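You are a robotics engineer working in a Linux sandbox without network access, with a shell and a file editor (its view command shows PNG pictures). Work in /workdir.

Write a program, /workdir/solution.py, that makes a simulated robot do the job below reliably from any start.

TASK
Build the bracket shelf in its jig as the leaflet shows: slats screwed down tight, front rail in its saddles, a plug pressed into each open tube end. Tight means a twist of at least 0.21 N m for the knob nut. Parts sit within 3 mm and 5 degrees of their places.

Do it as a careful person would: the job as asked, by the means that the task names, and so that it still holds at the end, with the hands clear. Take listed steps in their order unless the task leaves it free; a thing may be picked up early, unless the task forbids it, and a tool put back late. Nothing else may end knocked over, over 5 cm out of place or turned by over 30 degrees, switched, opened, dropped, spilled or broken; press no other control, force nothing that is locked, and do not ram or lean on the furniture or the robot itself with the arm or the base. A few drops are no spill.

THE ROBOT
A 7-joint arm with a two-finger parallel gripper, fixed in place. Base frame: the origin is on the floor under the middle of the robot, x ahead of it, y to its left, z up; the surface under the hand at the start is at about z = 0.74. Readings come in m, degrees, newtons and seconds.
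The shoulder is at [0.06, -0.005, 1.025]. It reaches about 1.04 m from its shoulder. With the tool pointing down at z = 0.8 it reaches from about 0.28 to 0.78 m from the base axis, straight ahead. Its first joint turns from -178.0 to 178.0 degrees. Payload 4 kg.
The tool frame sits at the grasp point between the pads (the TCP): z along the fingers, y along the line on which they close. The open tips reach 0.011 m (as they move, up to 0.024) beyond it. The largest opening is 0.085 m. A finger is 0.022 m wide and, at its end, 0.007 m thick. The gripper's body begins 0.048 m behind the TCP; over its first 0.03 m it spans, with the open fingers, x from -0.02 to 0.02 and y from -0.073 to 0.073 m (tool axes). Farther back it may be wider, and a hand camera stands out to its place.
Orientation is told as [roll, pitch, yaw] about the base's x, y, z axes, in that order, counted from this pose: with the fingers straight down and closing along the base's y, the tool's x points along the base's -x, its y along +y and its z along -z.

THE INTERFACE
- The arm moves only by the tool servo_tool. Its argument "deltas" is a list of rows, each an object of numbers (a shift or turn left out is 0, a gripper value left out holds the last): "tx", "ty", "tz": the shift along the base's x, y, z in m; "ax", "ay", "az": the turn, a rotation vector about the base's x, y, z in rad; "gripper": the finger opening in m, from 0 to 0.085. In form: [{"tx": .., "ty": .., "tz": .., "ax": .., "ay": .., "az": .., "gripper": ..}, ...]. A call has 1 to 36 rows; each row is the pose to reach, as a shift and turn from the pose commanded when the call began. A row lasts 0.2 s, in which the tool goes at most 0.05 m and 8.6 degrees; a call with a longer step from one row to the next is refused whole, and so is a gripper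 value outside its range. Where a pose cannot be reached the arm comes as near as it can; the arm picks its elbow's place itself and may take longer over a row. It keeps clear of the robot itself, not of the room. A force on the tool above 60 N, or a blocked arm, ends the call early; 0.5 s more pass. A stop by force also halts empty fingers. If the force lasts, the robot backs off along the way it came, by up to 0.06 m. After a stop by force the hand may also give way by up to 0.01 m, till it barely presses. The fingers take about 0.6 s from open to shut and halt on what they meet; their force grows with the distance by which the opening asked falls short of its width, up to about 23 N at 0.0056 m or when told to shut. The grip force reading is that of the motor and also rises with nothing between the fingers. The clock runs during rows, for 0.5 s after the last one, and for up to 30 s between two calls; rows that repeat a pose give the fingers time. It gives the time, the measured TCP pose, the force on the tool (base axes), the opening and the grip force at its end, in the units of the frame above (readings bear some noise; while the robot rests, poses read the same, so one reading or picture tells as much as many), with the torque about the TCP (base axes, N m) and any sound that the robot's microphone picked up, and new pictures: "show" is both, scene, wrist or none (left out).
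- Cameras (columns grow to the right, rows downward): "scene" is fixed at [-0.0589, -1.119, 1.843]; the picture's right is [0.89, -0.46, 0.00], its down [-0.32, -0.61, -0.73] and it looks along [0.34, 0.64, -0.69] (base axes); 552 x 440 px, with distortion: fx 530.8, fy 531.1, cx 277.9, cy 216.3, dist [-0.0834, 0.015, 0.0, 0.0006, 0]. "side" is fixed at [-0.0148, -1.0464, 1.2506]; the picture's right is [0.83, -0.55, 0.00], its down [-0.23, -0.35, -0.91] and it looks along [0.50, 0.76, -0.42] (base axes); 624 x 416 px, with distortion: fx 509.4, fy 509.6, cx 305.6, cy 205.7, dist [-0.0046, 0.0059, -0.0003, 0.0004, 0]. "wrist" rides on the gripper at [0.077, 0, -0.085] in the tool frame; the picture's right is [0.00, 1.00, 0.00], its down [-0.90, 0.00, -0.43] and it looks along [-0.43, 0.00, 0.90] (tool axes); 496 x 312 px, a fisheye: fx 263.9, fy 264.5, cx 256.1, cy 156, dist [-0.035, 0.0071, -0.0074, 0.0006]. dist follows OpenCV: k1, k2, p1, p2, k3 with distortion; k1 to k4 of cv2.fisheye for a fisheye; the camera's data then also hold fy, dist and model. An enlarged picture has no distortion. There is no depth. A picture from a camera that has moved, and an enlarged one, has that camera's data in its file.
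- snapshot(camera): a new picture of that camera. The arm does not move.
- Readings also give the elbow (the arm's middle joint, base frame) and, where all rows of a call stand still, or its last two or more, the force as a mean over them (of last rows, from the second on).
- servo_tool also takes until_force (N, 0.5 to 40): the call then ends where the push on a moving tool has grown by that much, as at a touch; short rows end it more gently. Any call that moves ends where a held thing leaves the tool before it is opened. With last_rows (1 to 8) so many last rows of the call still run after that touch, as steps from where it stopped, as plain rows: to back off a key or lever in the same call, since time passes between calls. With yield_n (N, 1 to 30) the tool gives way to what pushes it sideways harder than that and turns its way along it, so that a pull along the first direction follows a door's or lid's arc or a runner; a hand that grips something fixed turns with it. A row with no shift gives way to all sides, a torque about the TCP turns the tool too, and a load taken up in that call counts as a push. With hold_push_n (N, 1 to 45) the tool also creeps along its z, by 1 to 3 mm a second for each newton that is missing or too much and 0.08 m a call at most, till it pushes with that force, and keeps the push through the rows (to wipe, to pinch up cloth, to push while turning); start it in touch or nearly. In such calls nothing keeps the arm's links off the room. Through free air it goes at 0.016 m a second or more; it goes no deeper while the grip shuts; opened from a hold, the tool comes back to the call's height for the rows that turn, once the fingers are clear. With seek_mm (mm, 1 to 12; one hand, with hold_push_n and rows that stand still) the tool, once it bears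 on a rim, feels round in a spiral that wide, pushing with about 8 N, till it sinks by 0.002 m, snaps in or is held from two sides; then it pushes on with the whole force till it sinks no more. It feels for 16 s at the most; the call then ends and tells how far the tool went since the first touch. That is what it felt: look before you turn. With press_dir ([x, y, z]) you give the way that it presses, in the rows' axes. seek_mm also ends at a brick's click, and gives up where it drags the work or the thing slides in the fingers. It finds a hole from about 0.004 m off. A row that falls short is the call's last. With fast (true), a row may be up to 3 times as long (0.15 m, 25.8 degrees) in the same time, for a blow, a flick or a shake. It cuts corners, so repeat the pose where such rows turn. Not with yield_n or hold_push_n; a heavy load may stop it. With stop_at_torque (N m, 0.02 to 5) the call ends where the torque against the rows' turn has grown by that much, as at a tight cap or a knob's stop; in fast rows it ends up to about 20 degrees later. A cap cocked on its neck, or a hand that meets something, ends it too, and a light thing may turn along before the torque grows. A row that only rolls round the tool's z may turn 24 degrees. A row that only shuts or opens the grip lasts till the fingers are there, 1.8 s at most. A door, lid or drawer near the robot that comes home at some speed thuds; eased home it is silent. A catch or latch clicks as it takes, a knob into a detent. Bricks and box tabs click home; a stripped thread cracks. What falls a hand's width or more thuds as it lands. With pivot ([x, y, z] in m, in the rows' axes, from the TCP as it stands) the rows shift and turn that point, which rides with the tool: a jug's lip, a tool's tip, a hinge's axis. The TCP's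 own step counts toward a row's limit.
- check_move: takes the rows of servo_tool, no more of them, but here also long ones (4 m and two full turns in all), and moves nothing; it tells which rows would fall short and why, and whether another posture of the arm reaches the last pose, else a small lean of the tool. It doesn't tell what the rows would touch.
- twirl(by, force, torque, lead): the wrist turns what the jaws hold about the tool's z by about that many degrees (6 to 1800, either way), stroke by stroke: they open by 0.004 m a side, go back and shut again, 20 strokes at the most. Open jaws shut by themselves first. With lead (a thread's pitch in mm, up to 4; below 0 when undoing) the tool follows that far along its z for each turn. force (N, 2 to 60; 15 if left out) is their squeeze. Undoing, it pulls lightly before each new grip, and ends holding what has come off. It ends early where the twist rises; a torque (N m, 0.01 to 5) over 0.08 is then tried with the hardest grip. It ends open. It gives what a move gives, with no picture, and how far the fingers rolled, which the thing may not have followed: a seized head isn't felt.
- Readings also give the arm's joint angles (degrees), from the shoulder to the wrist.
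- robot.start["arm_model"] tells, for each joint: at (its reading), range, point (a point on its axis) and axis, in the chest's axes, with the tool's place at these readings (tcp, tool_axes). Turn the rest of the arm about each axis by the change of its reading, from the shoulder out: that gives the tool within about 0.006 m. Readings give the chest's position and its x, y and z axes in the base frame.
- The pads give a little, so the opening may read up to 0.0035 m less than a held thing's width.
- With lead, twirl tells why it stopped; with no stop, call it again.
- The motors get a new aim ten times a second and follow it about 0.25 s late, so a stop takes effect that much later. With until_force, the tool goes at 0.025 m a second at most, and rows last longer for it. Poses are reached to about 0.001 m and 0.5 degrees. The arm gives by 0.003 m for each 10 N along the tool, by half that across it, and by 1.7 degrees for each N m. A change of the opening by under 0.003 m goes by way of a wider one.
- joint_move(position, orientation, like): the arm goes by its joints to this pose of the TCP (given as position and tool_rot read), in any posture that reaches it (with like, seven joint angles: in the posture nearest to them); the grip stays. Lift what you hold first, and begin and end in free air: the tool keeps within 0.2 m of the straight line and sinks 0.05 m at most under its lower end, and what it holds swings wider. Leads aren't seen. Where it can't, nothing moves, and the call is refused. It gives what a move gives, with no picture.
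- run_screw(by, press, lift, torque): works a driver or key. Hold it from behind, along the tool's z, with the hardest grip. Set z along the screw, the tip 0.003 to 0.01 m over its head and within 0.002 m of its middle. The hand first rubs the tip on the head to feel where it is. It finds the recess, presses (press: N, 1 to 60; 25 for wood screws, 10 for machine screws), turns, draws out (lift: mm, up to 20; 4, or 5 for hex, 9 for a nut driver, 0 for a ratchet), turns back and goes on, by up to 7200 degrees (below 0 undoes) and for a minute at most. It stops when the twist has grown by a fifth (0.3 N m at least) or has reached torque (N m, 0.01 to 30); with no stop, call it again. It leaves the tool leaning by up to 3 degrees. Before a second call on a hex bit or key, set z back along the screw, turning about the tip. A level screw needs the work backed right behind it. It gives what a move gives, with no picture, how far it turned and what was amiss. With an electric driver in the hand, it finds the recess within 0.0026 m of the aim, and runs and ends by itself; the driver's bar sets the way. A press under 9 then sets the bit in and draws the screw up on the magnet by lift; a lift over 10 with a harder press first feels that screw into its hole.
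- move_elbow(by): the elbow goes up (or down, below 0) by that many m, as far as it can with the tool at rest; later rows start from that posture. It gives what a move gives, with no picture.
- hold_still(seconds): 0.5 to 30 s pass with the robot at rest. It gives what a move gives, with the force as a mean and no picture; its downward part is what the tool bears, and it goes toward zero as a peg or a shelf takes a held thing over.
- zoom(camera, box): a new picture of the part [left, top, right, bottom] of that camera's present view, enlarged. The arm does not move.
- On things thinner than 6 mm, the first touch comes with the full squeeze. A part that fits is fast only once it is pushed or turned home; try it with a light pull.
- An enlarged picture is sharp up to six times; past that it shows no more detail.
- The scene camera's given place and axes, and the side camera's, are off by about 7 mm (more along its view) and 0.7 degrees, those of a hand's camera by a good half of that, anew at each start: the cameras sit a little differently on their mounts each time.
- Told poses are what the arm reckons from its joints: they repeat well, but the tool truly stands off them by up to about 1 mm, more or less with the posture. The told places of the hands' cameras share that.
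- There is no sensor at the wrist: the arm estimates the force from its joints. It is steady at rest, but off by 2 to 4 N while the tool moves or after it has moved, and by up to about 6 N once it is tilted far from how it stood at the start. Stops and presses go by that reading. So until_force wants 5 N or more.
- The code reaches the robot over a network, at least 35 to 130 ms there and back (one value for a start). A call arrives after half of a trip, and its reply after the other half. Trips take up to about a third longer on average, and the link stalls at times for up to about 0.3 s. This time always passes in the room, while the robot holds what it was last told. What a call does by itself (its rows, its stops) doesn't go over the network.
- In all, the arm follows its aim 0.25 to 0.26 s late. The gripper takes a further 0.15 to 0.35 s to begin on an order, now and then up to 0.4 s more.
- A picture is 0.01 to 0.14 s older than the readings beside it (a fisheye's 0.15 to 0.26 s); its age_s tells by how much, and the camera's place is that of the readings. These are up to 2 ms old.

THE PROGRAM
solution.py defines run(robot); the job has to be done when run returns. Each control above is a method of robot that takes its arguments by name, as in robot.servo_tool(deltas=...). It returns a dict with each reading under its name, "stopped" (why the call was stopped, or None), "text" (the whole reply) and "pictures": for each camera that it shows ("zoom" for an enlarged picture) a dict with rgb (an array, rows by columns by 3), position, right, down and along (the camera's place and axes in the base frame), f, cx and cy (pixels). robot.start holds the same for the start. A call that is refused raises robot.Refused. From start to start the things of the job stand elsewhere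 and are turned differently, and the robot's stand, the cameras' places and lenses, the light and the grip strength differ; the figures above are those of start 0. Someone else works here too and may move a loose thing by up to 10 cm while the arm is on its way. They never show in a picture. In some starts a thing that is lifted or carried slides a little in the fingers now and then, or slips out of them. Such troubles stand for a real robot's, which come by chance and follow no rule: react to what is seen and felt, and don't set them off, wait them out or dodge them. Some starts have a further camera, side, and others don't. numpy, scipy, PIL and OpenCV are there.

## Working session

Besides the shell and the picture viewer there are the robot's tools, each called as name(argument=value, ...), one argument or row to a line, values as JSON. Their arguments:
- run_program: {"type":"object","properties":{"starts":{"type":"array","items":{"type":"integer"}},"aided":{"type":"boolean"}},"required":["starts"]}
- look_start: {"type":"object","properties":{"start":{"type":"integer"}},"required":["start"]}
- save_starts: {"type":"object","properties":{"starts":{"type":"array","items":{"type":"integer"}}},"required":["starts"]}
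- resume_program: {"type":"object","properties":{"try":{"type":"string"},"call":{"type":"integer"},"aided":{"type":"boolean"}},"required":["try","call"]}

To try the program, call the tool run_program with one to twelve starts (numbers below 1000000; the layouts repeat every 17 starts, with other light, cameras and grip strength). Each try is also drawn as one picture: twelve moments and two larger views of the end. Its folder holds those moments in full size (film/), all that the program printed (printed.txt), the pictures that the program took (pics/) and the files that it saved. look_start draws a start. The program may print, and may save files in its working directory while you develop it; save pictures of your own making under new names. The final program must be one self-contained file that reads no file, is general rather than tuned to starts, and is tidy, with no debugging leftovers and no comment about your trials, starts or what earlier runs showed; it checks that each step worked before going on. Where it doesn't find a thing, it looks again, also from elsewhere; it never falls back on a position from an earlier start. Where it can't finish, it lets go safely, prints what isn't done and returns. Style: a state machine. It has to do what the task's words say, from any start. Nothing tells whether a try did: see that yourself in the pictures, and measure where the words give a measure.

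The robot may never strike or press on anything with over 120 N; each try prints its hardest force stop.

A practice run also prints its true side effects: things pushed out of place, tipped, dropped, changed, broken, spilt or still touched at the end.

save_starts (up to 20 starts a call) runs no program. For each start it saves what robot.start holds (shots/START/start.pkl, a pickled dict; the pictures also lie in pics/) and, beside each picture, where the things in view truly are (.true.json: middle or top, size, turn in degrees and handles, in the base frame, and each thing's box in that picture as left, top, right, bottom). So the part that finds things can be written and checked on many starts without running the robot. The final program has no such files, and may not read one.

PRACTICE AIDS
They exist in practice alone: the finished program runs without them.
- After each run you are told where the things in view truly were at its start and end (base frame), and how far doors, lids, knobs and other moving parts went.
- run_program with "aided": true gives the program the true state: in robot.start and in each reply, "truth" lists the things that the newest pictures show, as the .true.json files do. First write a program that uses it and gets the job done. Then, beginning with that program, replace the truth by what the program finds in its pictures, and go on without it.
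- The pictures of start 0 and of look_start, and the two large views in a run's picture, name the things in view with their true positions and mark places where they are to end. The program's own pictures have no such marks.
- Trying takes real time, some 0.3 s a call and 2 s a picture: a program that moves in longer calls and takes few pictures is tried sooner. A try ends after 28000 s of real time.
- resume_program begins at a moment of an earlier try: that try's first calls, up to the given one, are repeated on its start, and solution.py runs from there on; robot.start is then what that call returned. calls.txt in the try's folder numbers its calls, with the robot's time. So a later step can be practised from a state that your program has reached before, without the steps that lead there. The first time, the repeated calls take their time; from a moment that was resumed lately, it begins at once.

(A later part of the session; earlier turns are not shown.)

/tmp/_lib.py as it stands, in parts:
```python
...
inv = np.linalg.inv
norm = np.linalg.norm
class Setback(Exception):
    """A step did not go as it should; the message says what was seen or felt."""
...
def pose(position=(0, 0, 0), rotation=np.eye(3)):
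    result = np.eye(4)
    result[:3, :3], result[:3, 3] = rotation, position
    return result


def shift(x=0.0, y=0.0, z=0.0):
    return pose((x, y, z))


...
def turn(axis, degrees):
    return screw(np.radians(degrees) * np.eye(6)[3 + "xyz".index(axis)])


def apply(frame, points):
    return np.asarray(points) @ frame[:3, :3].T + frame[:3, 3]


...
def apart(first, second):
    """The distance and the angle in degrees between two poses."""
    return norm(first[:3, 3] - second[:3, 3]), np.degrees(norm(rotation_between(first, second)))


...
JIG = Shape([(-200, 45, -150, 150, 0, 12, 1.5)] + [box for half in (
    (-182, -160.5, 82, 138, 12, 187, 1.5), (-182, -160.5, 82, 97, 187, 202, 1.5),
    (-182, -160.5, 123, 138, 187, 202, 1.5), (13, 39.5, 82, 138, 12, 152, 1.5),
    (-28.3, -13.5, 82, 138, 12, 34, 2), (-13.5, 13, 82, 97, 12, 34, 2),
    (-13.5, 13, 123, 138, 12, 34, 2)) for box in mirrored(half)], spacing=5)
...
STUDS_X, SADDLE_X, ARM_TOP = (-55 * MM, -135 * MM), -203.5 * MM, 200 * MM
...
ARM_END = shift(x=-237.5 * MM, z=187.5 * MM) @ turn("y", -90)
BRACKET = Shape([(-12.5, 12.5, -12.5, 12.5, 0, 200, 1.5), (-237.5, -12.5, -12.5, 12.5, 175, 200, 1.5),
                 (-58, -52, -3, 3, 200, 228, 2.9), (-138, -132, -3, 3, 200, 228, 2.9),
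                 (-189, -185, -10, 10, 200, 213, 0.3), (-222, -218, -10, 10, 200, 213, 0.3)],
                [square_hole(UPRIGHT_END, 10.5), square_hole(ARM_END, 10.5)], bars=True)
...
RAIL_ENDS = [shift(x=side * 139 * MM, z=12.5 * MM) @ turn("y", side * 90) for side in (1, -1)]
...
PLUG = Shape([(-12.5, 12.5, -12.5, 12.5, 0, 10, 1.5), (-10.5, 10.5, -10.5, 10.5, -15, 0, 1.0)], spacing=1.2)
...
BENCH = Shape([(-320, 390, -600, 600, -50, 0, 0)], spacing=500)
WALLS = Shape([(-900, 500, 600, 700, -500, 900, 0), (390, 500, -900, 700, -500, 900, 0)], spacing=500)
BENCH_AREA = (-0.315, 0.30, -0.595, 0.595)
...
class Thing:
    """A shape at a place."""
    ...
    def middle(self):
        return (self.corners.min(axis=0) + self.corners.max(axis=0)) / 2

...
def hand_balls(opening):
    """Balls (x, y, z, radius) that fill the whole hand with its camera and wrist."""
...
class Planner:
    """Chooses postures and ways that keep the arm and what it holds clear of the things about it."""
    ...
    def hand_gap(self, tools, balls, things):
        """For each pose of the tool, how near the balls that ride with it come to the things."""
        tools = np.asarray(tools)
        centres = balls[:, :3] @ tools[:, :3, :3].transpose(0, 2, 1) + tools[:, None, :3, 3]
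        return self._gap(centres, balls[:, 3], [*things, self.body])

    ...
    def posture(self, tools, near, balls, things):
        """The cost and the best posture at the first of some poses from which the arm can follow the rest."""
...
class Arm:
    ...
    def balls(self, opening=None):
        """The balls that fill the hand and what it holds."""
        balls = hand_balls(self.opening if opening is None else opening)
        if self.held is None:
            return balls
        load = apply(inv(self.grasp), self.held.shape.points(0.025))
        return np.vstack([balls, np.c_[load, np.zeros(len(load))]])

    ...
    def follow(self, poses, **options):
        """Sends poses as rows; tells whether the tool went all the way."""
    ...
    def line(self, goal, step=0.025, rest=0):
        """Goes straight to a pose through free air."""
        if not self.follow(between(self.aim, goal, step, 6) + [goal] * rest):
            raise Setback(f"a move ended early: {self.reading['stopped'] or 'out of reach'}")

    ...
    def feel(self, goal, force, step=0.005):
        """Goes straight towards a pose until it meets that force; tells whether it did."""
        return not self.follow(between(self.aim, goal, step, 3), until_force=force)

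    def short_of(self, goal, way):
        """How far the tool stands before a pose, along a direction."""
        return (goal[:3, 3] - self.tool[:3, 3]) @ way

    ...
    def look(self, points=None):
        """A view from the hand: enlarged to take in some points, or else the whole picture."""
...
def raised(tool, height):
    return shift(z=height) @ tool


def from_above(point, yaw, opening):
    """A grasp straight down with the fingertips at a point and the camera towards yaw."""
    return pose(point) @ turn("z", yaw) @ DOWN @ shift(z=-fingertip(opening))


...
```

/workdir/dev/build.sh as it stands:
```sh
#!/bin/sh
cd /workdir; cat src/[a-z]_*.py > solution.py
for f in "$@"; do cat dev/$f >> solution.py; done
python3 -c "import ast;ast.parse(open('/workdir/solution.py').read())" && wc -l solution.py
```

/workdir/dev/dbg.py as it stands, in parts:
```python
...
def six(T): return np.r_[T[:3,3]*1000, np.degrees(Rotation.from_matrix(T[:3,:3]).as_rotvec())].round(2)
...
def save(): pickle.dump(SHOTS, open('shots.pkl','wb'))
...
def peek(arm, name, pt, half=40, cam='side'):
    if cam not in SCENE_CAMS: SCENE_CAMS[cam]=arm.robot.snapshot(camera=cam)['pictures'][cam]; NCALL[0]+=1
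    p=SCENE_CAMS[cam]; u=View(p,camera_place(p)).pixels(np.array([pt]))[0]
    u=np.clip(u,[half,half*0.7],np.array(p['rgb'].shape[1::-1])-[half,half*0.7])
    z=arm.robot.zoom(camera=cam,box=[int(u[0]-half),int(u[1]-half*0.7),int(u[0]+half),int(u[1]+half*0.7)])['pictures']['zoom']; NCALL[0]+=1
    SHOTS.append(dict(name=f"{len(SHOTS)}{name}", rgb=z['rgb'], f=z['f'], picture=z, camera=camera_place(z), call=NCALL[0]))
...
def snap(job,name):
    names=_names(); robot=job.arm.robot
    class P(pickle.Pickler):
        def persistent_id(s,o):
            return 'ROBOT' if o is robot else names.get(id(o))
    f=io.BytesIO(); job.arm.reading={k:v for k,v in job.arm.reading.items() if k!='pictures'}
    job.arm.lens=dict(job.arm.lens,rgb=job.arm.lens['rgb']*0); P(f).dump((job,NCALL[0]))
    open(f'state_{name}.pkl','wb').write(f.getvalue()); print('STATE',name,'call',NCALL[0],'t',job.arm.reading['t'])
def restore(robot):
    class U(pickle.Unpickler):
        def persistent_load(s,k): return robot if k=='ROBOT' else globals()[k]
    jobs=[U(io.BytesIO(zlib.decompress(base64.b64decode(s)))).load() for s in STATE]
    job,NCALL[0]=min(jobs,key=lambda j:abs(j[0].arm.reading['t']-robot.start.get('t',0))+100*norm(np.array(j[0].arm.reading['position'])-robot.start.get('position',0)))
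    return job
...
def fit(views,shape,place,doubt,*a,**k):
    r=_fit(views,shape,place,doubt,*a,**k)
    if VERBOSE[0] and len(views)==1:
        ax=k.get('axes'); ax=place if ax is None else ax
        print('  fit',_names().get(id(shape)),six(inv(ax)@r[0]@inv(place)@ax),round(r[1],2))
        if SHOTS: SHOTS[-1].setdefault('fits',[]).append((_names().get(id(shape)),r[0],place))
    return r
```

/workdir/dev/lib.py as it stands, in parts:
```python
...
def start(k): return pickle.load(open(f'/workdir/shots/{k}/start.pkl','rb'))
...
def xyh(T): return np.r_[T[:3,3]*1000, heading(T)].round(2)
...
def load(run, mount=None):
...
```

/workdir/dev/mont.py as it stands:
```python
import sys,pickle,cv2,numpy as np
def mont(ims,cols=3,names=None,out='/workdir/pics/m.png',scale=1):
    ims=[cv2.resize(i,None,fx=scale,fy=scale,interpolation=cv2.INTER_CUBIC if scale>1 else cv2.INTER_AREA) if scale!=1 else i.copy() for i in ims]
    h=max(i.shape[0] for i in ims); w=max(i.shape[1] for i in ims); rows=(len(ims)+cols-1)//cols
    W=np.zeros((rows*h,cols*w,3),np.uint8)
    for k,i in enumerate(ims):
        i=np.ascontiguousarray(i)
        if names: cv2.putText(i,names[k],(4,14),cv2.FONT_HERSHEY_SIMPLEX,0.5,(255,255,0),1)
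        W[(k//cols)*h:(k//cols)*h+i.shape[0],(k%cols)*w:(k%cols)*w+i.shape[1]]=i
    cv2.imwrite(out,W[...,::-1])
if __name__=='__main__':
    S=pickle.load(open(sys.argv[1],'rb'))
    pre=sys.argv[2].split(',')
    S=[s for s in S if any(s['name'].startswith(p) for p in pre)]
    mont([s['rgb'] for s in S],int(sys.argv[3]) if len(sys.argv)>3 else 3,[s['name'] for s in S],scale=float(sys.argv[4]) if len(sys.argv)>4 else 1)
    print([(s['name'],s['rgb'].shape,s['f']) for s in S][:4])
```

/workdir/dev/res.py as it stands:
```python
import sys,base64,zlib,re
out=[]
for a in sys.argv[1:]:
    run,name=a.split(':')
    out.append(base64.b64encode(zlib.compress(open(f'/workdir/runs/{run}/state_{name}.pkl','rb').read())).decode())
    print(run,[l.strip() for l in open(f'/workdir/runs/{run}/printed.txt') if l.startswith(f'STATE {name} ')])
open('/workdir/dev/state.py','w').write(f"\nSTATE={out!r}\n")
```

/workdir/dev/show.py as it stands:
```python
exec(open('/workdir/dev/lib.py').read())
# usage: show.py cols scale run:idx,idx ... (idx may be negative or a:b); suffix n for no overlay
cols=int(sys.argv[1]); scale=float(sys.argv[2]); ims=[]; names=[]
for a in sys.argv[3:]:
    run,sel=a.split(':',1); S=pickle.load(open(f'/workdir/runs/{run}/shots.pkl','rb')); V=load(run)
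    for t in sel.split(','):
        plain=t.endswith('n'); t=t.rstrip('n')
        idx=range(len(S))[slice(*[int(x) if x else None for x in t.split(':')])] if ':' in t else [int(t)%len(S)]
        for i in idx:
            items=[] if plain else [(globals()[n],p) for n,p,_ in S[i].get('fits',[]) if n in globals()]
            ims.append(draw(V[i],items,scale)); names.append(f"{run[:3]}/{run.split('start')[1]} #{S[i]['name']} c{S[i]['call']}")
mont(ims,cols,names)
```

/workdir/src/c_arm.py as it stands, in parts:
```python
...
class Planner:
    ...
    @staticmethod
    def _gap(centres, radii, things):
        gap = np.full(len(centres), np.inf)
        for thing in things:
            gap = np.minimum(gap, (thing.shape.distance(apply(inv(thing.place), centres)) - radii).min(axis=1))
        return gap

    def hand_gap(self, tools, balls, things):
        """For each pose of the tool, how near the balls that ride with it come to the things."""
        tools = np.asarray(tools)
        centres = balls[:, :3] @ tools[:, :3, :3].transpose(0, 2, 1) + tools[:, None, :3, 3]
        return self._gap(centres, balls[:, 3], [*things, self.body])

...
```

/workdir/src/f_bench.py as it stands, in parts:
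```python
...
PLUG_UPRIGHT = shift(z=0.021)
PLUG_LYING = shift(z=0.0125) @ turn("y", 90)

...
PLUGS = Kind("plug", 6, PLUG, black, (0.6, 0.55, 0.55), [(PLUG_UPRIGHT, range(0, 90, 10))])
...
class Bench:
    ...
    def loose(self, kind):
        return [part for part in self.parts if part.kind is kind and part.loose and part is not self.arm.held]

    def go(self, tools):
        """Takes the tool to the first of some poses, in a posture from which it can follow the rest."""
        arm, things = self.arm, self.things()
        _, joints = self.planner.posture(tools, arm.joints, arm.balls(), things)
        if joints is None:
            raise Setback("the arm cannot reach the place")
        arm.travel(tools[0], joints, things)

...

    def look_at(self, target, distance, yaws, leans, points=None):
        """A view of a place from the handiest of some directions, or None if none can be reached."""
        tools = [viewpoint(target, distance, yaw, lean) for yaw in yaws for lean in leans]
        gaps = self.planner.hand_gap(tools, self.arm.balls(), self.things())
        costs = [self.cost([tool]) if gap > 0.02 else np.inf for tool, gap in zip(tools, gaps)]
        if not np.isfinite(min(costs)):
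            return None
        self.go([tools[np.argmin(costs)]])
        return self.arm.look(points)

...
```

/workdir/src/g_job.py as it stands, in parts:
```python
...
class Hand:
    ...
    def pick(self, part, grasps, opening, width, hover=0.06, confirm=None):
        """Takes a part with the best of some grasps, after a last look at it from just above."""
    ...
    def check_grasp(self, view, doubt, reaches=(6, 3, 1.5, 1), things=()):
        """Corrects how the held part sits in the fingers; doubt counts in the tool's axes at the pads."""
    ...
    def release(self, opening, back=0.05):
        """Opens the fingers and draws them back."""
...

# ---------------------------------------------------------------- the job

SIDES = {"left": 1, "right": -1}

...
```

```bash
cd /workdir; grep -v "^chest\|^elbow\|^joint a\|^gripper_w\|^grip_f" runs/018_start0/printed.txt | head -75; python3 dev/show.py 6 0.6 018_start0:0:13
```

```text
  [126] servo 1  t=176.1 p=[445.9 -213.0 1040.9] F=[-0.7 1.2 1.2] w=41.6 
  [127] joint   t=179.1 p=[522.0 100.4 1000.7] F=[0.7 1.5 -0.2] w=41.9 
  [128] joint   t=181.8 p=[338.7 371.6 834.9] F=[-0.6 1.4 0.5] w=41.9 
  [129] servo 1  t=182.6 p=[339.1 371.5 835.1] F=[-0.7 1.4 0.7] w=41.9 
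  fit PLUG [-1.89 -0.92  0.12  0.    0.    0.35] 0.64
  [131] servo 1  t=183.5 p=[337.2 370.8 820.1] F=[0.0 2.2 1.4] w=41.9 
  [132] servo 7 {'until_force': 10} t=185.4 p=[337.2 369.8 785.3] F=[-0.1 0.9 2.0] w=41.9 
  [133] servo 2  t=186.4 p=[337.2 369.8 785.6] F=[-0.1 0.5 1.8] w=41.9 
  [134] servo 2  t=187.4 p=[337.2 369.9 784.5] F=[0.5 0.5 1.2] w=41.9 
  [135] servo 2  t=188.4 p=[337.7 370.7 785.5] F=[0.4 1.2 0.3] w=41.9 
  [136] servo 1  t=189.7 p=[338.1 370.6 785.6] F=[-0.4 2.0 2.5] w=24.8 
  [137] servo 5  t=191.3 p=[337.7 370.6 835.9] F=[0.2 1.3 -1.6] w=24.8 
  [138] joint   t=194.4 p=[518.9 31.7 1007.6] F=[-0.7 1.9 -0.6] w=24.8 
  [139] servo 1  t=195.1 p=[518.9 32.0 1007.3] F=[-0.6 1.7 -0.6] w=24.8 
  fit PLUG [-0.07 -0.05  0.59  0.1  -3.6  -0.12] 0.95
  fit BRACKET [-1.26  0.78 -0.36  0.    0.    0.  ] 0.99
  [141] servo 2  t=196.2 p=[518.0 8.3 997.8] F=[0.3 3.0 1.9] w=24.8 
  [142] servo 2  t=197.2 p=[518.2 8.4 996.1] F=[0.0 2.3 1.2] w=24.8 
  [143] servo 2  t=198.1 p=[518.3 8.4 994.9] F=[0.3 2.9 1.1] w=24.8 
  [144] servo 2  t=199.1 p=[518.3 8.5 996.2] F=[1.1 3.1 1.2] w=24.8 
  [145] servo 1  t=199.9 p=[518.2 8.5 996.0] F=[1.2 3.0 1.1] w=24.8 
  [149] servo 7 {'until_force': 6} t=201.6 p=[518.0 8.7 991.1] F=[0.5 2.6 2.2] w=24.8 stopped in row 5: the force on the tool changed by as much as was asked; the commanded pose now lies on the row's line, as far along as the tool got
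short 0.013478415032910473
  [150] servo 1  t=202.3 p=[518.0 8.6 991.1] F=[0.8 1.9 1.6] w=24.8 
  [153] servo 10 {'hold_push_n': 20 'seek_mm': 4} t=206.1 p=[518.4 9.3 977.4] F=[-0.5 1.8 0.6] w=24.8 the tool went since the first touch: [0.0003, 0.0004, -0.0136] | heard: snap | stopped in row 10: it sank and bears again, or is held from two sides; the commanded pose is now the measured one
t: 206.1
position: [0.5184, 0.0093, 0.9774]
tool_rot: [0.1, 2.9, 90.1]
ft_force: [-0.5, 1.8, 0.6]
mean force: [-0.56, 1.99, 8.31]
ft_torque: [-0.24, -0.04, 0.1]
joints allow a turn about the tool's z of: [90.0, -320.0]
the tool went since the first touch: [0.0003, 0.0004, -0.0136]
heard: snap
stopped in row 10: it sank and bears again, or is held from two sides; the commanded pose is now the measured one
short -0.00022158496708946096 [-0.72 -0.34  0.18 -0.27 -0.66 -0.08]
  [154] servo 1  t=206.9 p=[518.4 9.3 977.4] F=[-0.6 1.7 0.6] w=24.8 
  [157] servo 1  t=208.2 p=[518.4 9.3 977.4] F=[-0.5 1.0 0.5] w=40.0 
  [158] servo 3  t=209.3 p=[518.7 11.0 1017.1] F=[-0.7 1.0 0.8] w=40.0 
  [159] servo 1  t=210.7 p=[518.7 11.0 1017.1] F=[-1.3 1.2 1.3] w=0.0 
  [160] servo 1  t=211.5 p=[517.9 8.9 1003.2] F=[-1.0 2.5 0.8] w=0.0 
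  [161] servo 17 {'until_force': 10} t=214.3 p=[518.1 8.5 987.9] F=[-0.7 0.4 2.2] w=0.0 stopped in row 11: the force on the tool changed by as much as was asked; the commanded pose now lies on the row's line, as far along as the tool got
short 0.0032190569284138437
  [163] servo 10 {'until_force': 10} t=215.9 p=[518.1 8.5 987.9] F=[-1.4 0.7 0.9] w=0.0 stopped in row 5: the force on the tool changed by as much as was asked; the commanded pose now lies on the row's line, as far along as the tool got
short 0.0032190569284138437
  [165] servo 10 {'until_force': 10} t=217.5 p=[518.3 8.6 987.9] F=[-0.6 0.7 -0.1] w=0.0 stopped in row 5: the force on the tool changed by as much as was asked; the commanded pose now lies on the row's line, as far along as the tool got
short 0.0032190569284138437
  [167] servo 10 {'until_force': 10} t=219.1 p=[517.9 8.7 987.9] F=[-1.5 0.9 -0.2] w=0.0 stopped in row 5: the force on the tool changed by as much as was asked; the commanded pose now lies on the row's line, as far along as the tool got
short 0.0032190569284138437
  [169] servo 2  t=220.2 p=[517.4 9.3 1025.0] F=[-0.1 1.8 -0.2] w=0.0 
  [170] servo 1  t=221.5 p=[517.4 8.5 1024.6] F=[0.5 0.9 -0.7] w=59.5 
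  [171] servo 1  t=222.3 p=[517.4 8.5 1024.4] F=[0.3 1.0 -1.0] w=59.5 
STATE plugleft call 172 t 222.3
  [173] servo 1  t=223.6 p=[517.4 8.5 1024.5] F=[0.3 0.9 -0.7] w=41.6 
  [174] joint   t=226.3 p=[339.1 426.5 835.1] F=[-0.1 2.0 1.2] w=41.6 
  [175] servo 1  t=227.1 p=[339.1 426.5 835.1] F=[-0.5 2.2 1.4] w=41.6 
  fit PLUG [-1.73 -1.24 -0.04  0.    0.   -0.68] 0.64
  [177] servo 1  t=227.9 p=[337.2 425.9 821.0] F=[-0.4 1.8 1.2] w=41.6 
  [178] servo 7 {'until_force': 10} t=229.9 p=[337.4 426.5 785.4] F=[-0.7 1.0 0.0] w=41.6 
  [179] servo 2  t=230.9 p=[337.1 426.4 785.5] F=[-0.6 0.8 -0.1] w=41.6 
  [180] servo 2  t=231.8 p=[337.6 424.8 785.7] F=[0.4 1.7 0.8] w=41.6 
  [181] servo 2  t=232.8 p=[337.1 425.8 784.9] F=[0.5 1.2 1.5] w=41.6 
  [182] servo 1  t=234.5 p=[337.2 425.7 784.9] F=[0.8 1.1 1.5] w=24.8 
  [183] servo 5  t=236.0 p=[338.3 425.9 836.1] F=[0.4 1.8 1.0] w=24.8 
  [184] joint   t=238.5 p=[557.0 145.1 1061.4] F=[-0.2 0.9 -0.9] w=24.8 
  [185] joint   t=240.8 p=[518.3 -187.4 1006.7] F=[-0.7 1.6 1.0] w=24.8 
  [186] servo 1  t=241.6 p=[518.5 -187.1 1006.9] F=[-1.0 1.3 1.7] w=24.8 
  fit PLUG [-0.46  0.13  0.63 -0.01 -2.77 -0.13] 0.81
  fit BRACKET [-0.8   0.64 -0.35  0.    0.    0.  ] 1.0
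  [188] servo 2  t=242.6 p=[518.5 -211.4 997.1] F=[0.5 2.3 1.5] w=24.8 
  [189] servo 2  t=243.6 p=[518.7 -210.9 994.7] F=[1.4 1.8 1.8] w=24.8 
  [190] servo 2  t=244.6 p=[518.7 -210.9 994.9] F=[1.2 2.0 1.9] w=24.8 
  [191] servo 2  t=245.6 p=[517.8 -211.6 994.8] F=[0.7 2.9 1.6] w=24.8 
  [192] servo 1  t=246.3 p=[517.8 -211.6 994.7] F=[0.9 2.9 1.5] w=24.8 
  [195] servo 6 {'until_force': 6} t=248.2 p=[518.0 -210.8 977.8] F=[0.9 2.7 3.5] w=24.8 
```

View /workdir/pics/m.png

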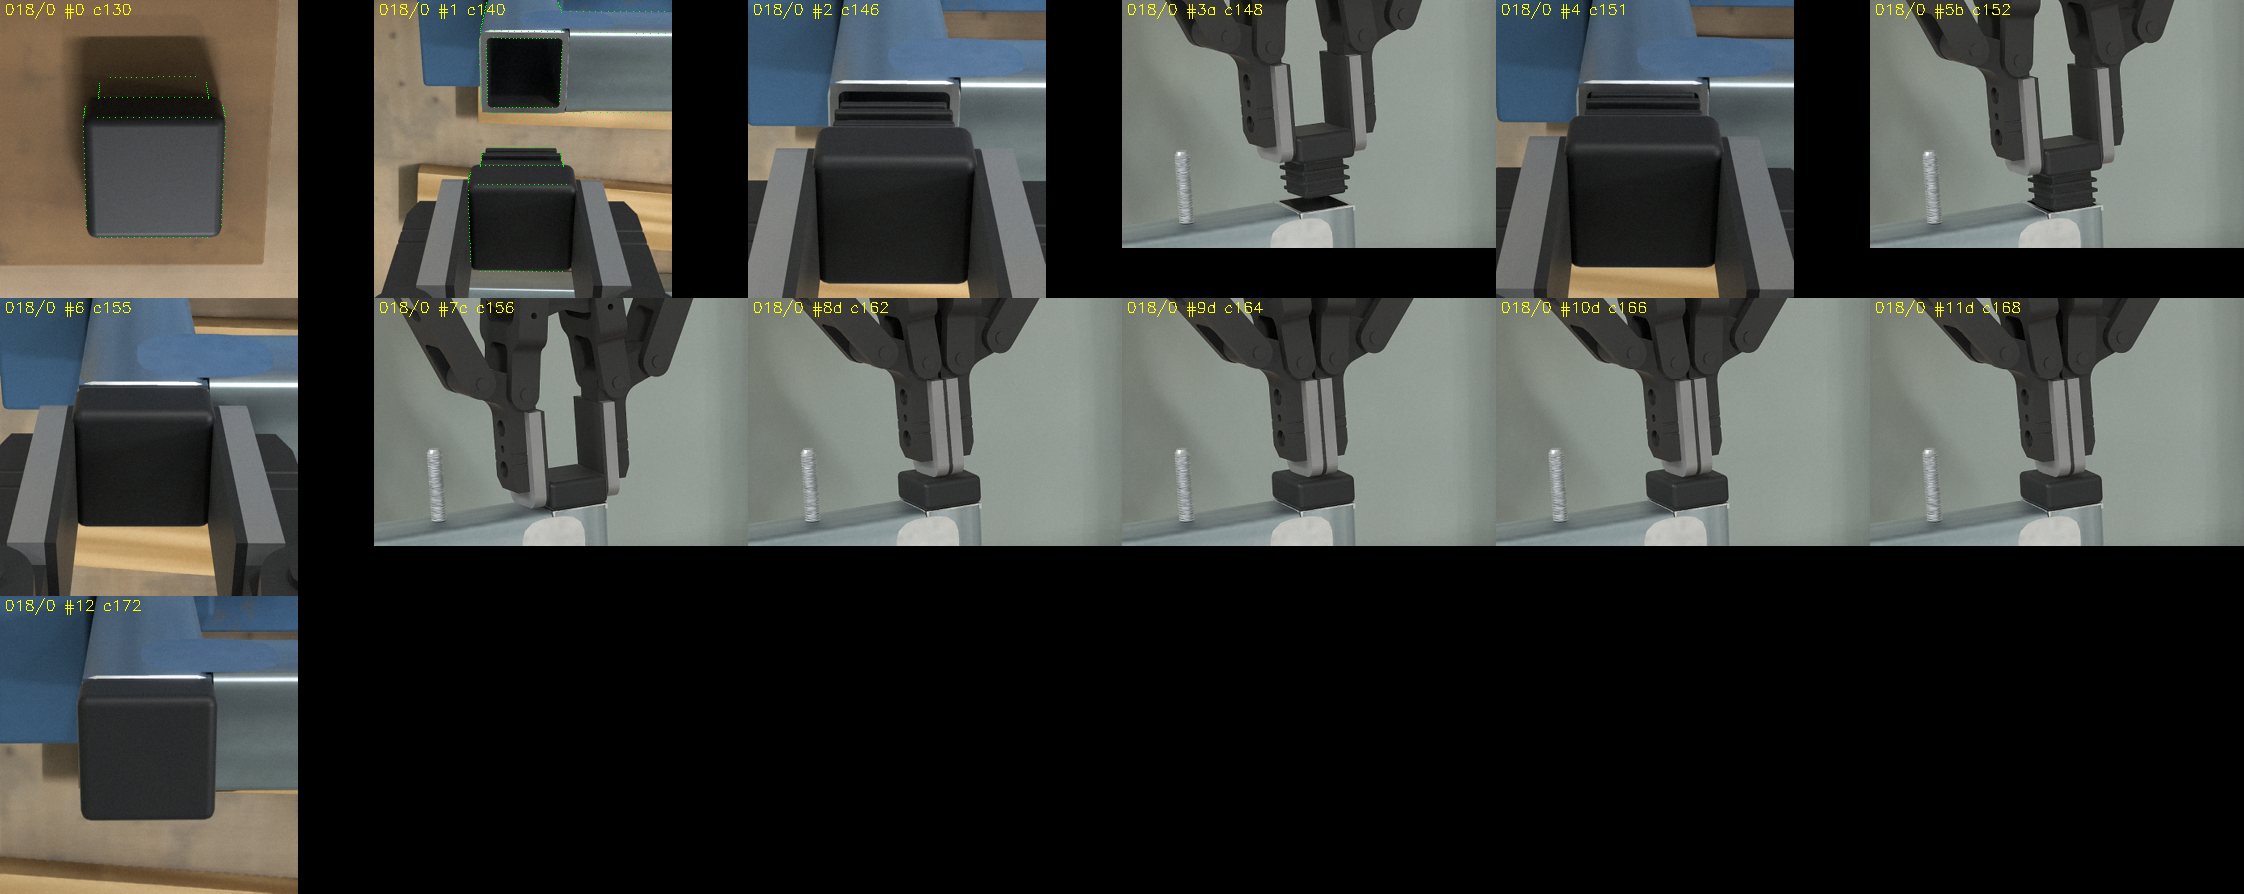

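View /workdir/runs/018_start0/film.png

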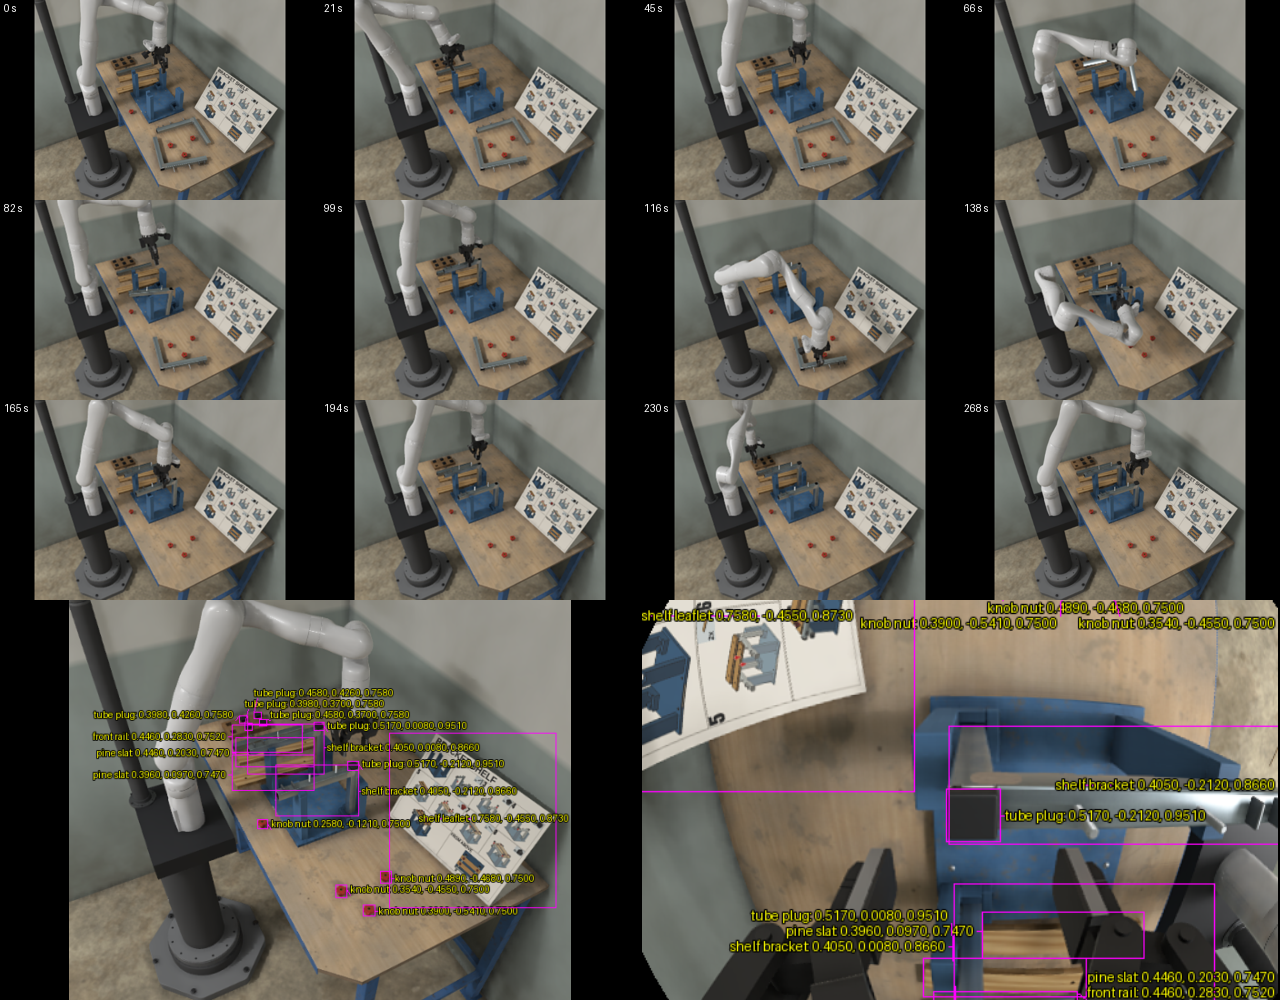

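```bash
cd /workdir; grep -A3 "^  \[195\]" runs/018_start0/printed.txt; grep -n "heard\|snap" runs/01[2-8]*/printed.txt | cut -c1-200 | head -20
```

```text
  [195] servo 6 {'until_force': 6} t=248.2 p=[518.0 -210.8 977.8] F=[0.9 2.7 3.5] w=24.8 
short 0.0009024403352049237
  [196] servo 1  t=249.0 p=[517.9 -210.9 977.8] F=[1.1 2.9 3.3] w=24.8 
  [199] servo 10 {'hold_push_n': 20 'seek_mm': 4} t=251.2 p=[518.0 -211.3 976.6] F=[2.1 1.7 2.0] w=24.8 the tool went since the first touch: [0.0001, -0.0002, -0.0009] | heard: snap | stopped in row 8: it sank and bears again, or is held from two sides; the commanded pose is now the measured one
runs/012_start0/printed.txt:27:    r = s.robot.snapshot(camera=cam) if box is None else s.robot.zoom(camera=cam, box=[int(b) for b in box])
runs/016_start0/printed.txt:24:    job.seat_bracket(job.fetch_bracket(),side); snap(job,side)
runs/016_start20/printed.txt:26:    job.seat_bracket(job.fetch_bracket(),side); snap(job,side)
runs/017_start20/printed.txt:16:    job.seat_bracket(job.fetch_bracket(),side); snap(job,side)
runs/018_start0/printed.txt:25:  [153] servo 10 {'hold_push_n': 20 'seek_mm': 4} t=206.1 p=[518.4 9.3 977.4] F=[-0.5 1.8 0.6] w=24.8 the tool went since the first touch: [0.0003, 0.0004, -0.0136] | he
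runs/018_start0/printed.txt:40:heard: snap
runs/018_start0/printed.txt:84:  [199] servo 10 {'hold_push_n': 20 'seek_mm': 4} t=251.2 p=[518.0 -211.3 976.6] F=[2.1 1.7 2.0] w=24.8 the tool went since the first touch: [0.0001, -0.0002, -0.0009] |
runs/018_start0/printed.txt:99:heard: snap
```

```bash
cd /workdir; cat > /tmp/r1.py <<'EOF'
exec(open('/workdir/dev/lib.py').read())
J=pickle.load(open('dev/jigs_true.pkl','rb'))
print(type(J), list(J)[:40] if isinstance(J,dict) else len(J))
def side_grasp(cam):  # tool pose in the plug frame; plug x is up
    return shift(-0.010,0,0.012)@turn('y',90)@from_above((0,0,0),cam,0.025)
for k in range(17):
    st=start(k); P=Planner(st); jig=J[k]
    if not isinstance(jig,np.ndarray) or jig.shape!=(4,4): print(jig); break
    things=[Thing(JIG,jig),Thing(BENCH,jig),Thing(WALLS,jig)]+[Thing(BRACKET,jig@shift(0,s*0.11,0.012)) for s in (1,-1)]
    rail=jig@shift(SADDLE_X,0,0.212)@turn('z',90)
    ends=[jig@shift(0,s*0.11,0.012)@ARM_END for s in (1,-1)]+[rail@e for e in RAIL_ENDS]
    row=[]
    for e in ends:
        e=max((e@turn('z',a) for a in (0,90,180,270)),key=lambda f:f[2,0])
        c=[]
        for cam in (0,180):
            g=e@side_grasp(cam); back=e@shift(z=0.03)@side_grasp(cam)
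            cost,j=P.posture([raised(back,0.04),back,g],np.array(st['joint angles']),hand_balls(0.025),things)
            gap=P.hand_gap([back],hand_balls(0.025),things[1:3])[0]
            c.append(f"{cost:4.0f}/{gap*1000:3.0f}")
        # from behind
        best=min(P.posture([e@shift(z=0.05)@from_above((0,0,0.002),y,0.025),e@from_above((0,0,0.002),y,0.025)],np.array(st['joint angles']),hand_balls(0.025),things)[0] for y in (0,90,180,270))
        row.append(' '.join(c)+f" b{best:4.0f}")
    print(k,xyh(jig)[[0,1,3]].round(0),' | '.join(row))
print((side_grasp(0))[:3,0], P.kinematics.limits.T)
EOF
python3 /tmp/r1.py
```

```text
<class 'dict'> [0, 1, 2, 3, 4, 5, 6, 7, 8, 9, 10, 11, 12, 13, 14, 15, 16]
(np.float64(0.5195000000000001), np.float64(-0.10200000000000005), 0)
[ 0.  0. -1.] [[-175. -126. -175.    2. -175. -117. -175.]
 [ 175.  126.  175.  145.  175.  117.  175.]]
```

```bash
cd /workdir; sed -i 's/jig=J\[k\]$/jig=shift(J[k][0],J[k][1],0.74)@turn("z",J[k][2])/; s/shift(-0.010,0,0.012)@turn(.y.,90)/shift(-0.010,0,0.012)@turn("y",90)/' /tmp/r1.py; python3 /tmp/r1.py
```

```text
<class 'dict'> [0, 1, 2, 3, 4, 5, 6, 7, 8, 9, 10, 11, 12, 13, 14, 15, 16]
0 [ 520. -102.    0.]   19/ 72   23/ 30 b inf |   10/147    3/131 b inf |    2/141   11/141 b  13 |   14/214    5/214 b inf
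1 [ 436. -439.  -45.]    7/177   13/138 b inf |    9/190    4/189 b inf |    2/214   11/214 b  25 |   14/214    5/214 b inf
2 [ 365. -439.  -45.]    6/118   13/ 77 b inf |    7/190    2/187 b inf |    1/199    9/199 b  15 |   11/214    2/214 b inf
3 [ 507. -369.  -45.]    8/190    7/190 b inf |    8/174   19/135 b inf |   13/214    7/214 b inf |    9/214   10/214 b  31
4 [ 437. -440.  -45.]    4/178   15/139 b inf |    6/190    3/190 b inf |    2/214    8/214 b  26 |   11/214    2/214 b inf
5 [520.  48.   0.]   11/117    4/ 87 b inf |   16/ 72   24/ 30 b inf |   13/197    4/212 b inf |    4/154   10/154 b  25
6 [520. -52.   0.]   17/ 72   15/ 30 b inf |    7/120   15/ 90 b inf |   12/153    3/153 b  21 |    5/199    8/214 b inf
7 [ 401. -475.  -45.]    5/169   12/127 b inf |    7/190    2/190 b inf |    2/214    9/214 b  16 |   11/214    2/214 b inf
8 [ 365. -439.  -45.]    9/119   14/ 77 b inf |   10/190    4/187 b inf |    2/199   11/199 b  14 |   14/214    5/214 b inf
9 [ 437. -440.  -45.]    5/178   15/139 b inf |    7/190    2/189 b inf |    1/214    9/214 b  25 |   12/214    3/214 b inf
10 [ 401. -404.  -45.]    8/131   15/ 94 b inf |   10/181    3/152 b inf |    2/214   11/214 b  23 |   14/214    5/214 b inf
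11 [520.  48.   0.]    8/117   17/ 87 b inf |   19/ 72   15/ 30 b inf |    2/197   10/212 b inf |   14/154    5/154 b  23
12 [ 365. -439.  -45.]    7/119   12/ 77 b inf |    8/190    2/187 b inf |    2/199   10/199 b  16 |   12/214    3/214 b inf
13 [ 471. -333.  -45.]    6/186   15/159 b inf |    9/126   10/ 88 b inf |    1/214   10/214 b inf |   13/214    4/214 b  23
14 [ 365. -439.  -45.]    8/118   13/ 77 b inf |    9/190    2/187 b inf |    1/199   10/199 b  14 |   13/214    4/214 b inf
15 [570.  48.   0.]    9/154    3/123 b inf |    9/122   16/ 80 b inf |   14/214    5/214 b inf |    3/201   11/201 b  21
16 [ 472. -475.  -45.]    7/190   12/186 b inf |    9/190    4/190 b inf |    2/214   11/214 b  29 |   13/214    4/214 b inf
[ 0.  0. -1.] [[-175. -126. -175.    2. -175. -117. -175.]
 [ 175.  126.  175.  145.  175.  117.  175.]]
```

```bash
cd /workdir; python3 - <<'EOF'
import re
p='src/f_bench.py'; s=open(p).read()
s=s.replace('''PLUG_LYING = shift(z=0.0125) @ turn("y", 90)''','''PLUG_LYING = shift(z=0.0124) @ turn("y", -82)''')
s=s.replace('''    def look_at(self, target,''','''    def free_spots(self, room):
        """Places on the bench top with that much room about them, the nearest to the hand first."""
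        x0, x1, y0, y1 = BENCH_AREA
        grid = np.mgrid[x0 + room:x1 - room:0.025, y0 + room:y1 - room:0.025, 0.01:0.02:1].reshape(3, -1).T
        points = apply(self.jig.place, grid)
        free = self.planner.gaps(points[:, None], room, self.things(self.top)) > 0
        nearness = norm(points[free] - self.arm.tool[:3, 3], axis=1)
        return [self.jig.place @ shift(x, y) for x, y, _ in grid[free][np.argsort(nearness)]]

    def look_at(self, target,''')
open(p,'w').write(s)
p='src/c_arm.py'; s=open(p).read()
s=s.replace('def _gap(centres, radii, things):\n','def gaps(centres, radii, things):\n        """For each row of balls, how near they come to the things."""\n').replace('self._gap(','self.gaps(')
open(p,'w').write(s)
p='src/g_job.py'; s=open(p).read()
s=s.replace('''

# ---------------------------------------------------------------- the job''','''
    def put_down(self, rest, room):
        """Lays the held part on a free spot of the bench top, the way rest says."""
        arm, bench = self.arm, self.bench
        best = np.inf, None
        for rank, spot in enumerate(bench.free_spots(room)[::4]):
            if 2 * rank > best[0]:
                break
            for angle in range(0, 360, 45):
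                tool = spot @ turn("z", angle) @ rest @ arm.grasp
                way = [raised(tool, 0.04), tool, tool @ shift(z=-0.05)]
                if bench.planner.hand_gap(way, arm.balls(arm.opening + 0.02), bench.things(bench.top)).min() > 0.015:
                    best = min(best, (2 * rank + bench.cost(way), way), key=lambda pair: pair[0])
        if best[1] is None:
            raise Setback(f"there is no free spot for the {arm.held.kind.name}")
        hover, tool, _ = best[1]
        bench.go([hover, tool])
        arm.line(raised(tool, 0.008))
        arm.feel(raised(tool, -0.001), 6, step=0.003)
        self.release(arm.opening + 0.016)


# ---------------------------------------------------------------- the job''')
open(p,'w').write(s)
EOF
python3 dev/res.py 018_start0:plugright; cat > dev/x3.py <<'EOF'

def side_grasp(yaw): return shift(-0.010,0,0.012)@turn('y',90)@from_above((0,0,0),yaw,0.025)
def run(robot):
    job=restore(robot); arm,bench,hand=job.arm,job.bench,job.hand
    try:
        for side,cam in zip(SIDES,(180,0)):
            br=job.built[side]
            plug=min(bench.loose(PLUGS),key=lambda p:norm(p.middle[:2]))
            lean=shift(-0.003,0,0.009)@turn('y',50)@from_above((0,0,0),180,0.025)
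            hand.pick(plug,[(turn('z',a)@lean,0) for a in (0,90,180,270)],0.042,0.025,hover=0.05)
            a=min((0,90,180,270),key=lambda a:apart(turn('z',a)@lean,arm.grasp)[1]); arm.grasp=turn('z',-a)@arm.grasp
            hand.check_grasp(arm.look(apply(arm.aim@inv(arm.grasp),PLUG.points(1))),(2,0.3,1,0.5,3,0.5),(3,2,1,0.7))
            hand.put_down(PLUG_LYING,0.07); print('laid',six(inv(bench.jig.place)@plug.place))
            peek(arm,'laid',plug.middle,20,'scene')
            def confirm(v):
                plug.place,ag,_=fit([v],PLUG,plug.place,(3,3,0.7,3,3,4),(5,3,2,1,0.7),axes=pose(plug.middle,bench.jig.place[:3,:3])); print('lying',six(inv(bench.jig.place)@plug.place),np.degrees(np.arcsin(plug.place[2,2]))); return ag
            hand.pick(plug,[(side_grasp(cam),0)],0.042,0.025,hover=0.05,confirm=confirm)
            def end(): return max((br.place@ARM_END@turn('z',a) for a in (0,90,180,270)),key=lambda f:f[2,0])
            def tool(x=0,z=0): return end()@shift(x,0,z)@arm.grasp
            bench.go([tool(0.035,0.035),tool(0,0.035),tool()])
            v=arm.look(np.vstack([apply(end(),PLUG.points(1)),apply(arm.aim@inv(arm.grasp),PLUG.points(1))]))
            hand.check_grasp(v,(2,0.3,1,0.5,3,0.5),(3,2,1,0.7))
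            br.place,ag,_=fit([v],BRACKET,br.place,(2,2,0.7,0,0,0),(3,2,1,0.7),things=[plug],axes=pose(end()[:3,3],bench.jig.place[:3,:3]))
            arm.line(tool(0,0.03)); arm.line(tool(0,0.019),step=0.005,rest=1)
            arm.look(apply(end(),PLUG.points(1)*1.5)); peek(arm,'a',tool()[:3,3],30)
            way=-end()[:3,2]
            touched=arm.feel(tool(),6,step=0.003); print('short',arm.short_of(tool(),way))
            arm.look(apply(end(),PLUG.points(1)*1.5)); peek(arm,'b',tool()[:3,3],30)
            arm.follow([arm.aim]*10,hold_push_n=20,seek_mm=4,press_dir=way.tolist()); arm.aim=arm.tool; print('short',arm.short_of(tool(),way),six(end()@shift()@inv(end())@inv(tool())@arm.tool),arm.reading.get('mean force'))
            arm.look(apply(end(),PLUG.points(1)*1.5)); peek(arm,'c',tool()[:3,3],30)
            hand.release(0.04,back=0.05); plug.loose=False
            arm.look(apply(end(),PLUG.points(1)*1.5)); peek(arm,'d',tool()[:3,3],30); snap(job,'arm'+side)
    finally:
        save()
EOF
dev/build.sh dbg.py state.py x3.py
```

```text
018_start0 ['STATE plugright call 218 t 267.5']
1221 solution.py
```

resume_program(
  try="018_start0",
  call=218,
)

```text
start 0: the program crashed; ended at 268 s after 0 calls; force stops 0; side effects: none; picture: runs/019_start0/film.png
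truly, at the start (base frame, m): shelf bracket middle [0.448, -0.417, 0.752], turned 170.0 degrees; shelf bracket middle [0.38, -0.51, 0.752], turned 159.0 degrees; pine slat middle [0.396, 0.097, 0.747], turned -2.0 degrees; pine slat middle [0.446, 0.203, 0.747], turned -5.0 degrees; front rail middle [0.446, 0.283, 0.752], turned -1.0 degrees; knob nut middle [0.258, -0.121, 0.75], turned 43.0 degrees; knob nut middle [0.489, -0.468, 0.75], turned -84.0 degrees; knob nut middle [0.354, -0.455, 0.75], turned -56.0 degrees; knob nut middle [0.39, -0.541, 0.75], turned -108.0 degrees; tube plug middle [0.338, 0.426, 0.758], turned -90.0 degrees; tube plug middle [0.338, 0.37, 0.758], turned -90.0 degrees; tube plug middle [0.398, 0.426, 0.758], turned -90.0 degrees; tube plug middle [0.398, 0.37, 0.758], turned -90.0 degrees; tube plug middle [0.458, 0.426, 0.758], turned -90.0 degrees; tube plug middle [0.458, 0.37, 0.758], turned -90.0 degrees
truly, at the end (base frame, m): shelf bracket middle [0.405, 0.008, 0.866], turned -90.0 degrees; shelf bracket middle [0.405, -0.212, 0.866], turned -90.0 degrees; pine slat middle [0.396, 0.097, 0.747], turned -2.0 degrees; pine slat middle [0.446, 0.203, 0.747], turned -5.0 degrees; front rail middle [0.446, 0.283, 0.752], turned -1.0 degrees; knob nut middle [0.258, -0.121, 0.75], turned 43.0 degrees; knob nut middle [0.489, -0.468, 0.75], turned -84.0 degrees; knob nut middle [0.354, -0.455, 0.75], turned -56.0 degrees; knob nut middle [0.39, -0.541, 0.75], turned -108.0 degrees; tube plug middle [0.517, -0.212, 0.951], turned -180.0 degrees; tube plug middle [0.517, 0.008, 0.951], turned -180.0 degrees; tube plug middle [0.398, 0.426, 0.758], turned -90.0 degrees; tube plug middle [0.398, 0.37, 0.758], turned -90.0 degrees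; tube plug middle [0.458, 0.426, 0.758], turned -90.0 degrees; tube plug middle [0.458, 0.37, 0.758], turned -90.0 degrees; shelf leaflet middle [0.758, -0.455, 0.873], turned -82.0 degrees
Traceback (most recent call last):
  File "solution.py", line 1197, in run
    hand.pick(plug,[(turn('z',a)@lean,0) for a in (0,90,180,270)],0.042,0.025,hover=0.05)
    ~~~~~~~~~^^^^^^^^^^^^^^^^^^^^^^^^^^^^^^^^^^^^^^^^^^^^^^^^^^^^^^^^^^^^^^^^^^^^^^^^^^^^
  File "solution.py", line 1008, in pick
    grasp = self.choose(part, grasps, opening, width, hover)
  File "solution.py", line 1002, in choose
    raise Setback(f"the {part.kind.name} cannot be reached")
<run_path>.Setback: the plug cannot be reached
```

```bash
cd /workdir; sed -i 's/shift(-0.003,0,0.009)/shift(-0.003,0,0.010)/' dev/x3.py; dev/build.sh dbg.py state.py x3.py
```

```text
1221 solution.py
```

resume_program(
  try="018_start0",
  call=218,
)

```text
start 0: the program ran to its end; ended at 447 s after 121 calls; force stops 0; side effects: none; picture: runs/020_start0/film.png
truly, at the start (base frame, m): shelf bracket middle [0.448, -0.417, 0.752], turned 170.0 degrees; shelf bracket middle [0.38, -0.51, 0.752], turned 159.0 degrees; pine slat middle [0.396, 0.097, 0.747], turned -2.0 degrees; pine slat middle [0.446, 0.203, 0.747], turned -5.0 degrees; front rail middle [0.446, 0.283, 0.752], turned -1.0 degrees; knob nut middle [0.258, -0.121, 0.75], turned 43.0 degrees; knob nut middle [0.489, -0.468, 0.75], turned -84.0 degrees; knob nut middle [0.354, -0.455, 0.75], turned -56.0 degrees; knob nut middle [0.39, -0.541, 0.75], turned -108.0 degrees; tube plug middle [0.338, 0.426, 0.758], turned -90.0 degrees; tube plug middle [0.338, 0.37, 0.758], turned -90.0 degrees; tube plug middle [0.398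, 0.426, 0.758], turned -90.0 degrees; tube plug middle [0.398, 0.37, 0.758], turned -90.0 degrees; tube plug middle [0.458, 0.426, 0.758], turned -90.0 degrees; tube plug middle [0.458, 0.37, 0.758], turned -90.0 degrees
truly, at the end (base frame, m): shelf bracket middle [0.406, 0.008, 0.866], turned -90.0 degrees; shelf bracket middle [0.406, -0.212, 0.866], turned -90.0 degrees; pine slat middle [0.396, 0.097, 0.747], turned -2.0 degrees; pine slat middle [0.446, 0.203, 0.747], turned -5.0 degrees; front rail middle [0.446, 0.283, 0.752], turned -1.0 degrees; knob nut middle [0.258, -0.121, 0.75], turned 43.0 degrees; knob nut middle [0.489, -0.468, 0.75], turned -84.0 degrees; knob nut middle [0.354, -0.455, 0.75], turned -56.0 degrees; knob nut middle [0.39, -0.541, 0.75], turned -108.0 degrees; tube plug middle [0.519, -0.212, 0.951], turned -179.0 degrees; tube plug middle [0.519, 0.008, 0.951], turned -180.0 degrees; tube plug middle [0.282, -0.213, 0.939], turned 90.0 degrees; tube plug middle [0.277, 0.008, 0.939], turned 180.0 degrees; tube plug middle [0.458, 0.426, 0.758], turned -90.0 degrees; tube plug middle [0.458, 0.37, 0.758], turned -90.0 degrees
73.3 856.0] F=[0.2 -0.9 -0.5] w=41.9 
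  [306] joint   t=399.5 p=[625.4 283.3 824.6] F=[-0.2 1.4 0.9] w=41.9 
  [307] joint   t=401.5 p=[576.9 396.0 817.5] F=[0.8 1.3 -0.4] w=41.9 
  [308] servo 1  t=402.3 p=[576.8 395.9 817.3] F=[-0.2 1.6 0.2] w=41.9 
  fit PLUG [ 0.44 -0.31 -0.27 -2.99 -1.83  3.88] 0.66
lying [ 55.73 499.82  13.2   91.62 -33.23 111.17] 11.439327712343072
  [310] servo 1  t=403.1 p=[577.5 396.1 803.6] F=[0.4 2.4 -0.7] w=41.9 
  [311] servo 8 {'until_force': 10} t=405.3 p=[583.0 391.2 768.5] F=[0.1 1.2 -1.0] w=41.9 
  [312] servo 2  t=406.3 p=[582.7 391.5 769.1] F=[0.5 1.0 -1.0] w=41.9 
  [313] servo 2  t=407.2 p=[582.5 391.3 768.1] F=[-0.2 1.9 -0.2] w=41.9 
  [314] servo 2  t=408.2 p=[581.6 391.8 768.3] F=[-0.2 1.1 0.2] w=41.9 
  [315] servo 1  t=409.4 p=[581.6 391.8 768.4] F=[0.1 1.1 0.0] w=25.6 
  [316] servo 5  t=410.9 p=[581.8 392.0 818.4] F=[-0.3 2.1 0.4] w=25.6 
  [317] joint   t=417.0 p=[517.9 162.1 997.7] F=[0.0 3.2 1.7] w=25.6 
  [318] joint   t=420.7 p=[312.0 -214.8 1106.7] F=[0.0 1.9 0.9] w=25.6 
  [319] joint   t=422.3 p=[233.9 -211.4 986.9] F=[0.7 1.7 -0.2] w=25.6 
  [320] servo 1  t=423.1 p=[234.3 -211.5 987.2] F=[0.7 1.7 -0.2] w=25.6 
  fit PLUG [-0.67 -0.21  0.85  0.03 -0.8  -0.08] 0.8
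  fit BRACKET [-0.52 -0.03  0.11  0.    0.   -0.  ] 0.69
  [322] servo 2  t=424.1 p=[239.0 -210.5 953.1] F=[-0.5 1.4 0.0] w=25.6 
  [323] servo 4  t=425.5 p=[250.2 -210.7 953.4] F=[-1.4 2.4 -0.3] w=25.6 
  [324] servo 1  t=426.2 p=[250.1 -210.8 953.5] F=[-1.2 2.5 -0.3] w=25.6 
  [327] servo 7 {'until_force': 6} t=428.4 p=[268.0 -211.3 952.9] F=[-3.4 1.0 -0.3] w=25.3 heard: snap
short 0.0010453054285257661
  [328] servo 1  t=429.1 p=[267.9 -211.3 952.9] F=[-3.1 0.5 -0.2] w=25.3 
  [331] servo 10 {'hold_push_n': 20 'seek_mm': 4 'press_dir': [0.9999989776119966 -0.0011153142861338922 0.0008949016740209202]} t=442.3 p=[269.9 -212.8 953.0] F=[-1.3 2.9 -0.3] w=25.3 the tool went since the first touch: [0.0018, -0.0012, 0.0002] | stopped in row 10: it sank and bears again, or is held from two sides; the commanded pose is now the measured one
short -0.0008564550905335878 [ 0.86  1.56  0.2   0.25 -3.49  0.35] [-8.8, 0.79, -0.05]
  [332] servo 1  t=443.1 p=[269.9 -212.9 953.1] F=[-1.4 2.9 -0.9] w=25.3 
  [335] servo 1  t=444.4 p=[270.5 -212.9 953.6] F=[-0.6 3.7 0.1] w=40.0 
  [336] servo 4  t=445.7 p=[272.4 -212.8 1003.4] F=[0.5 3.0 -1.3] w=40.0 
  [337] servo 1  t=446.5 p=[272.3 -212.7 1003.8] F=[-0.2 2.5 -1.2] w=40.0 
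STATE armright call 339 t 446.5
```

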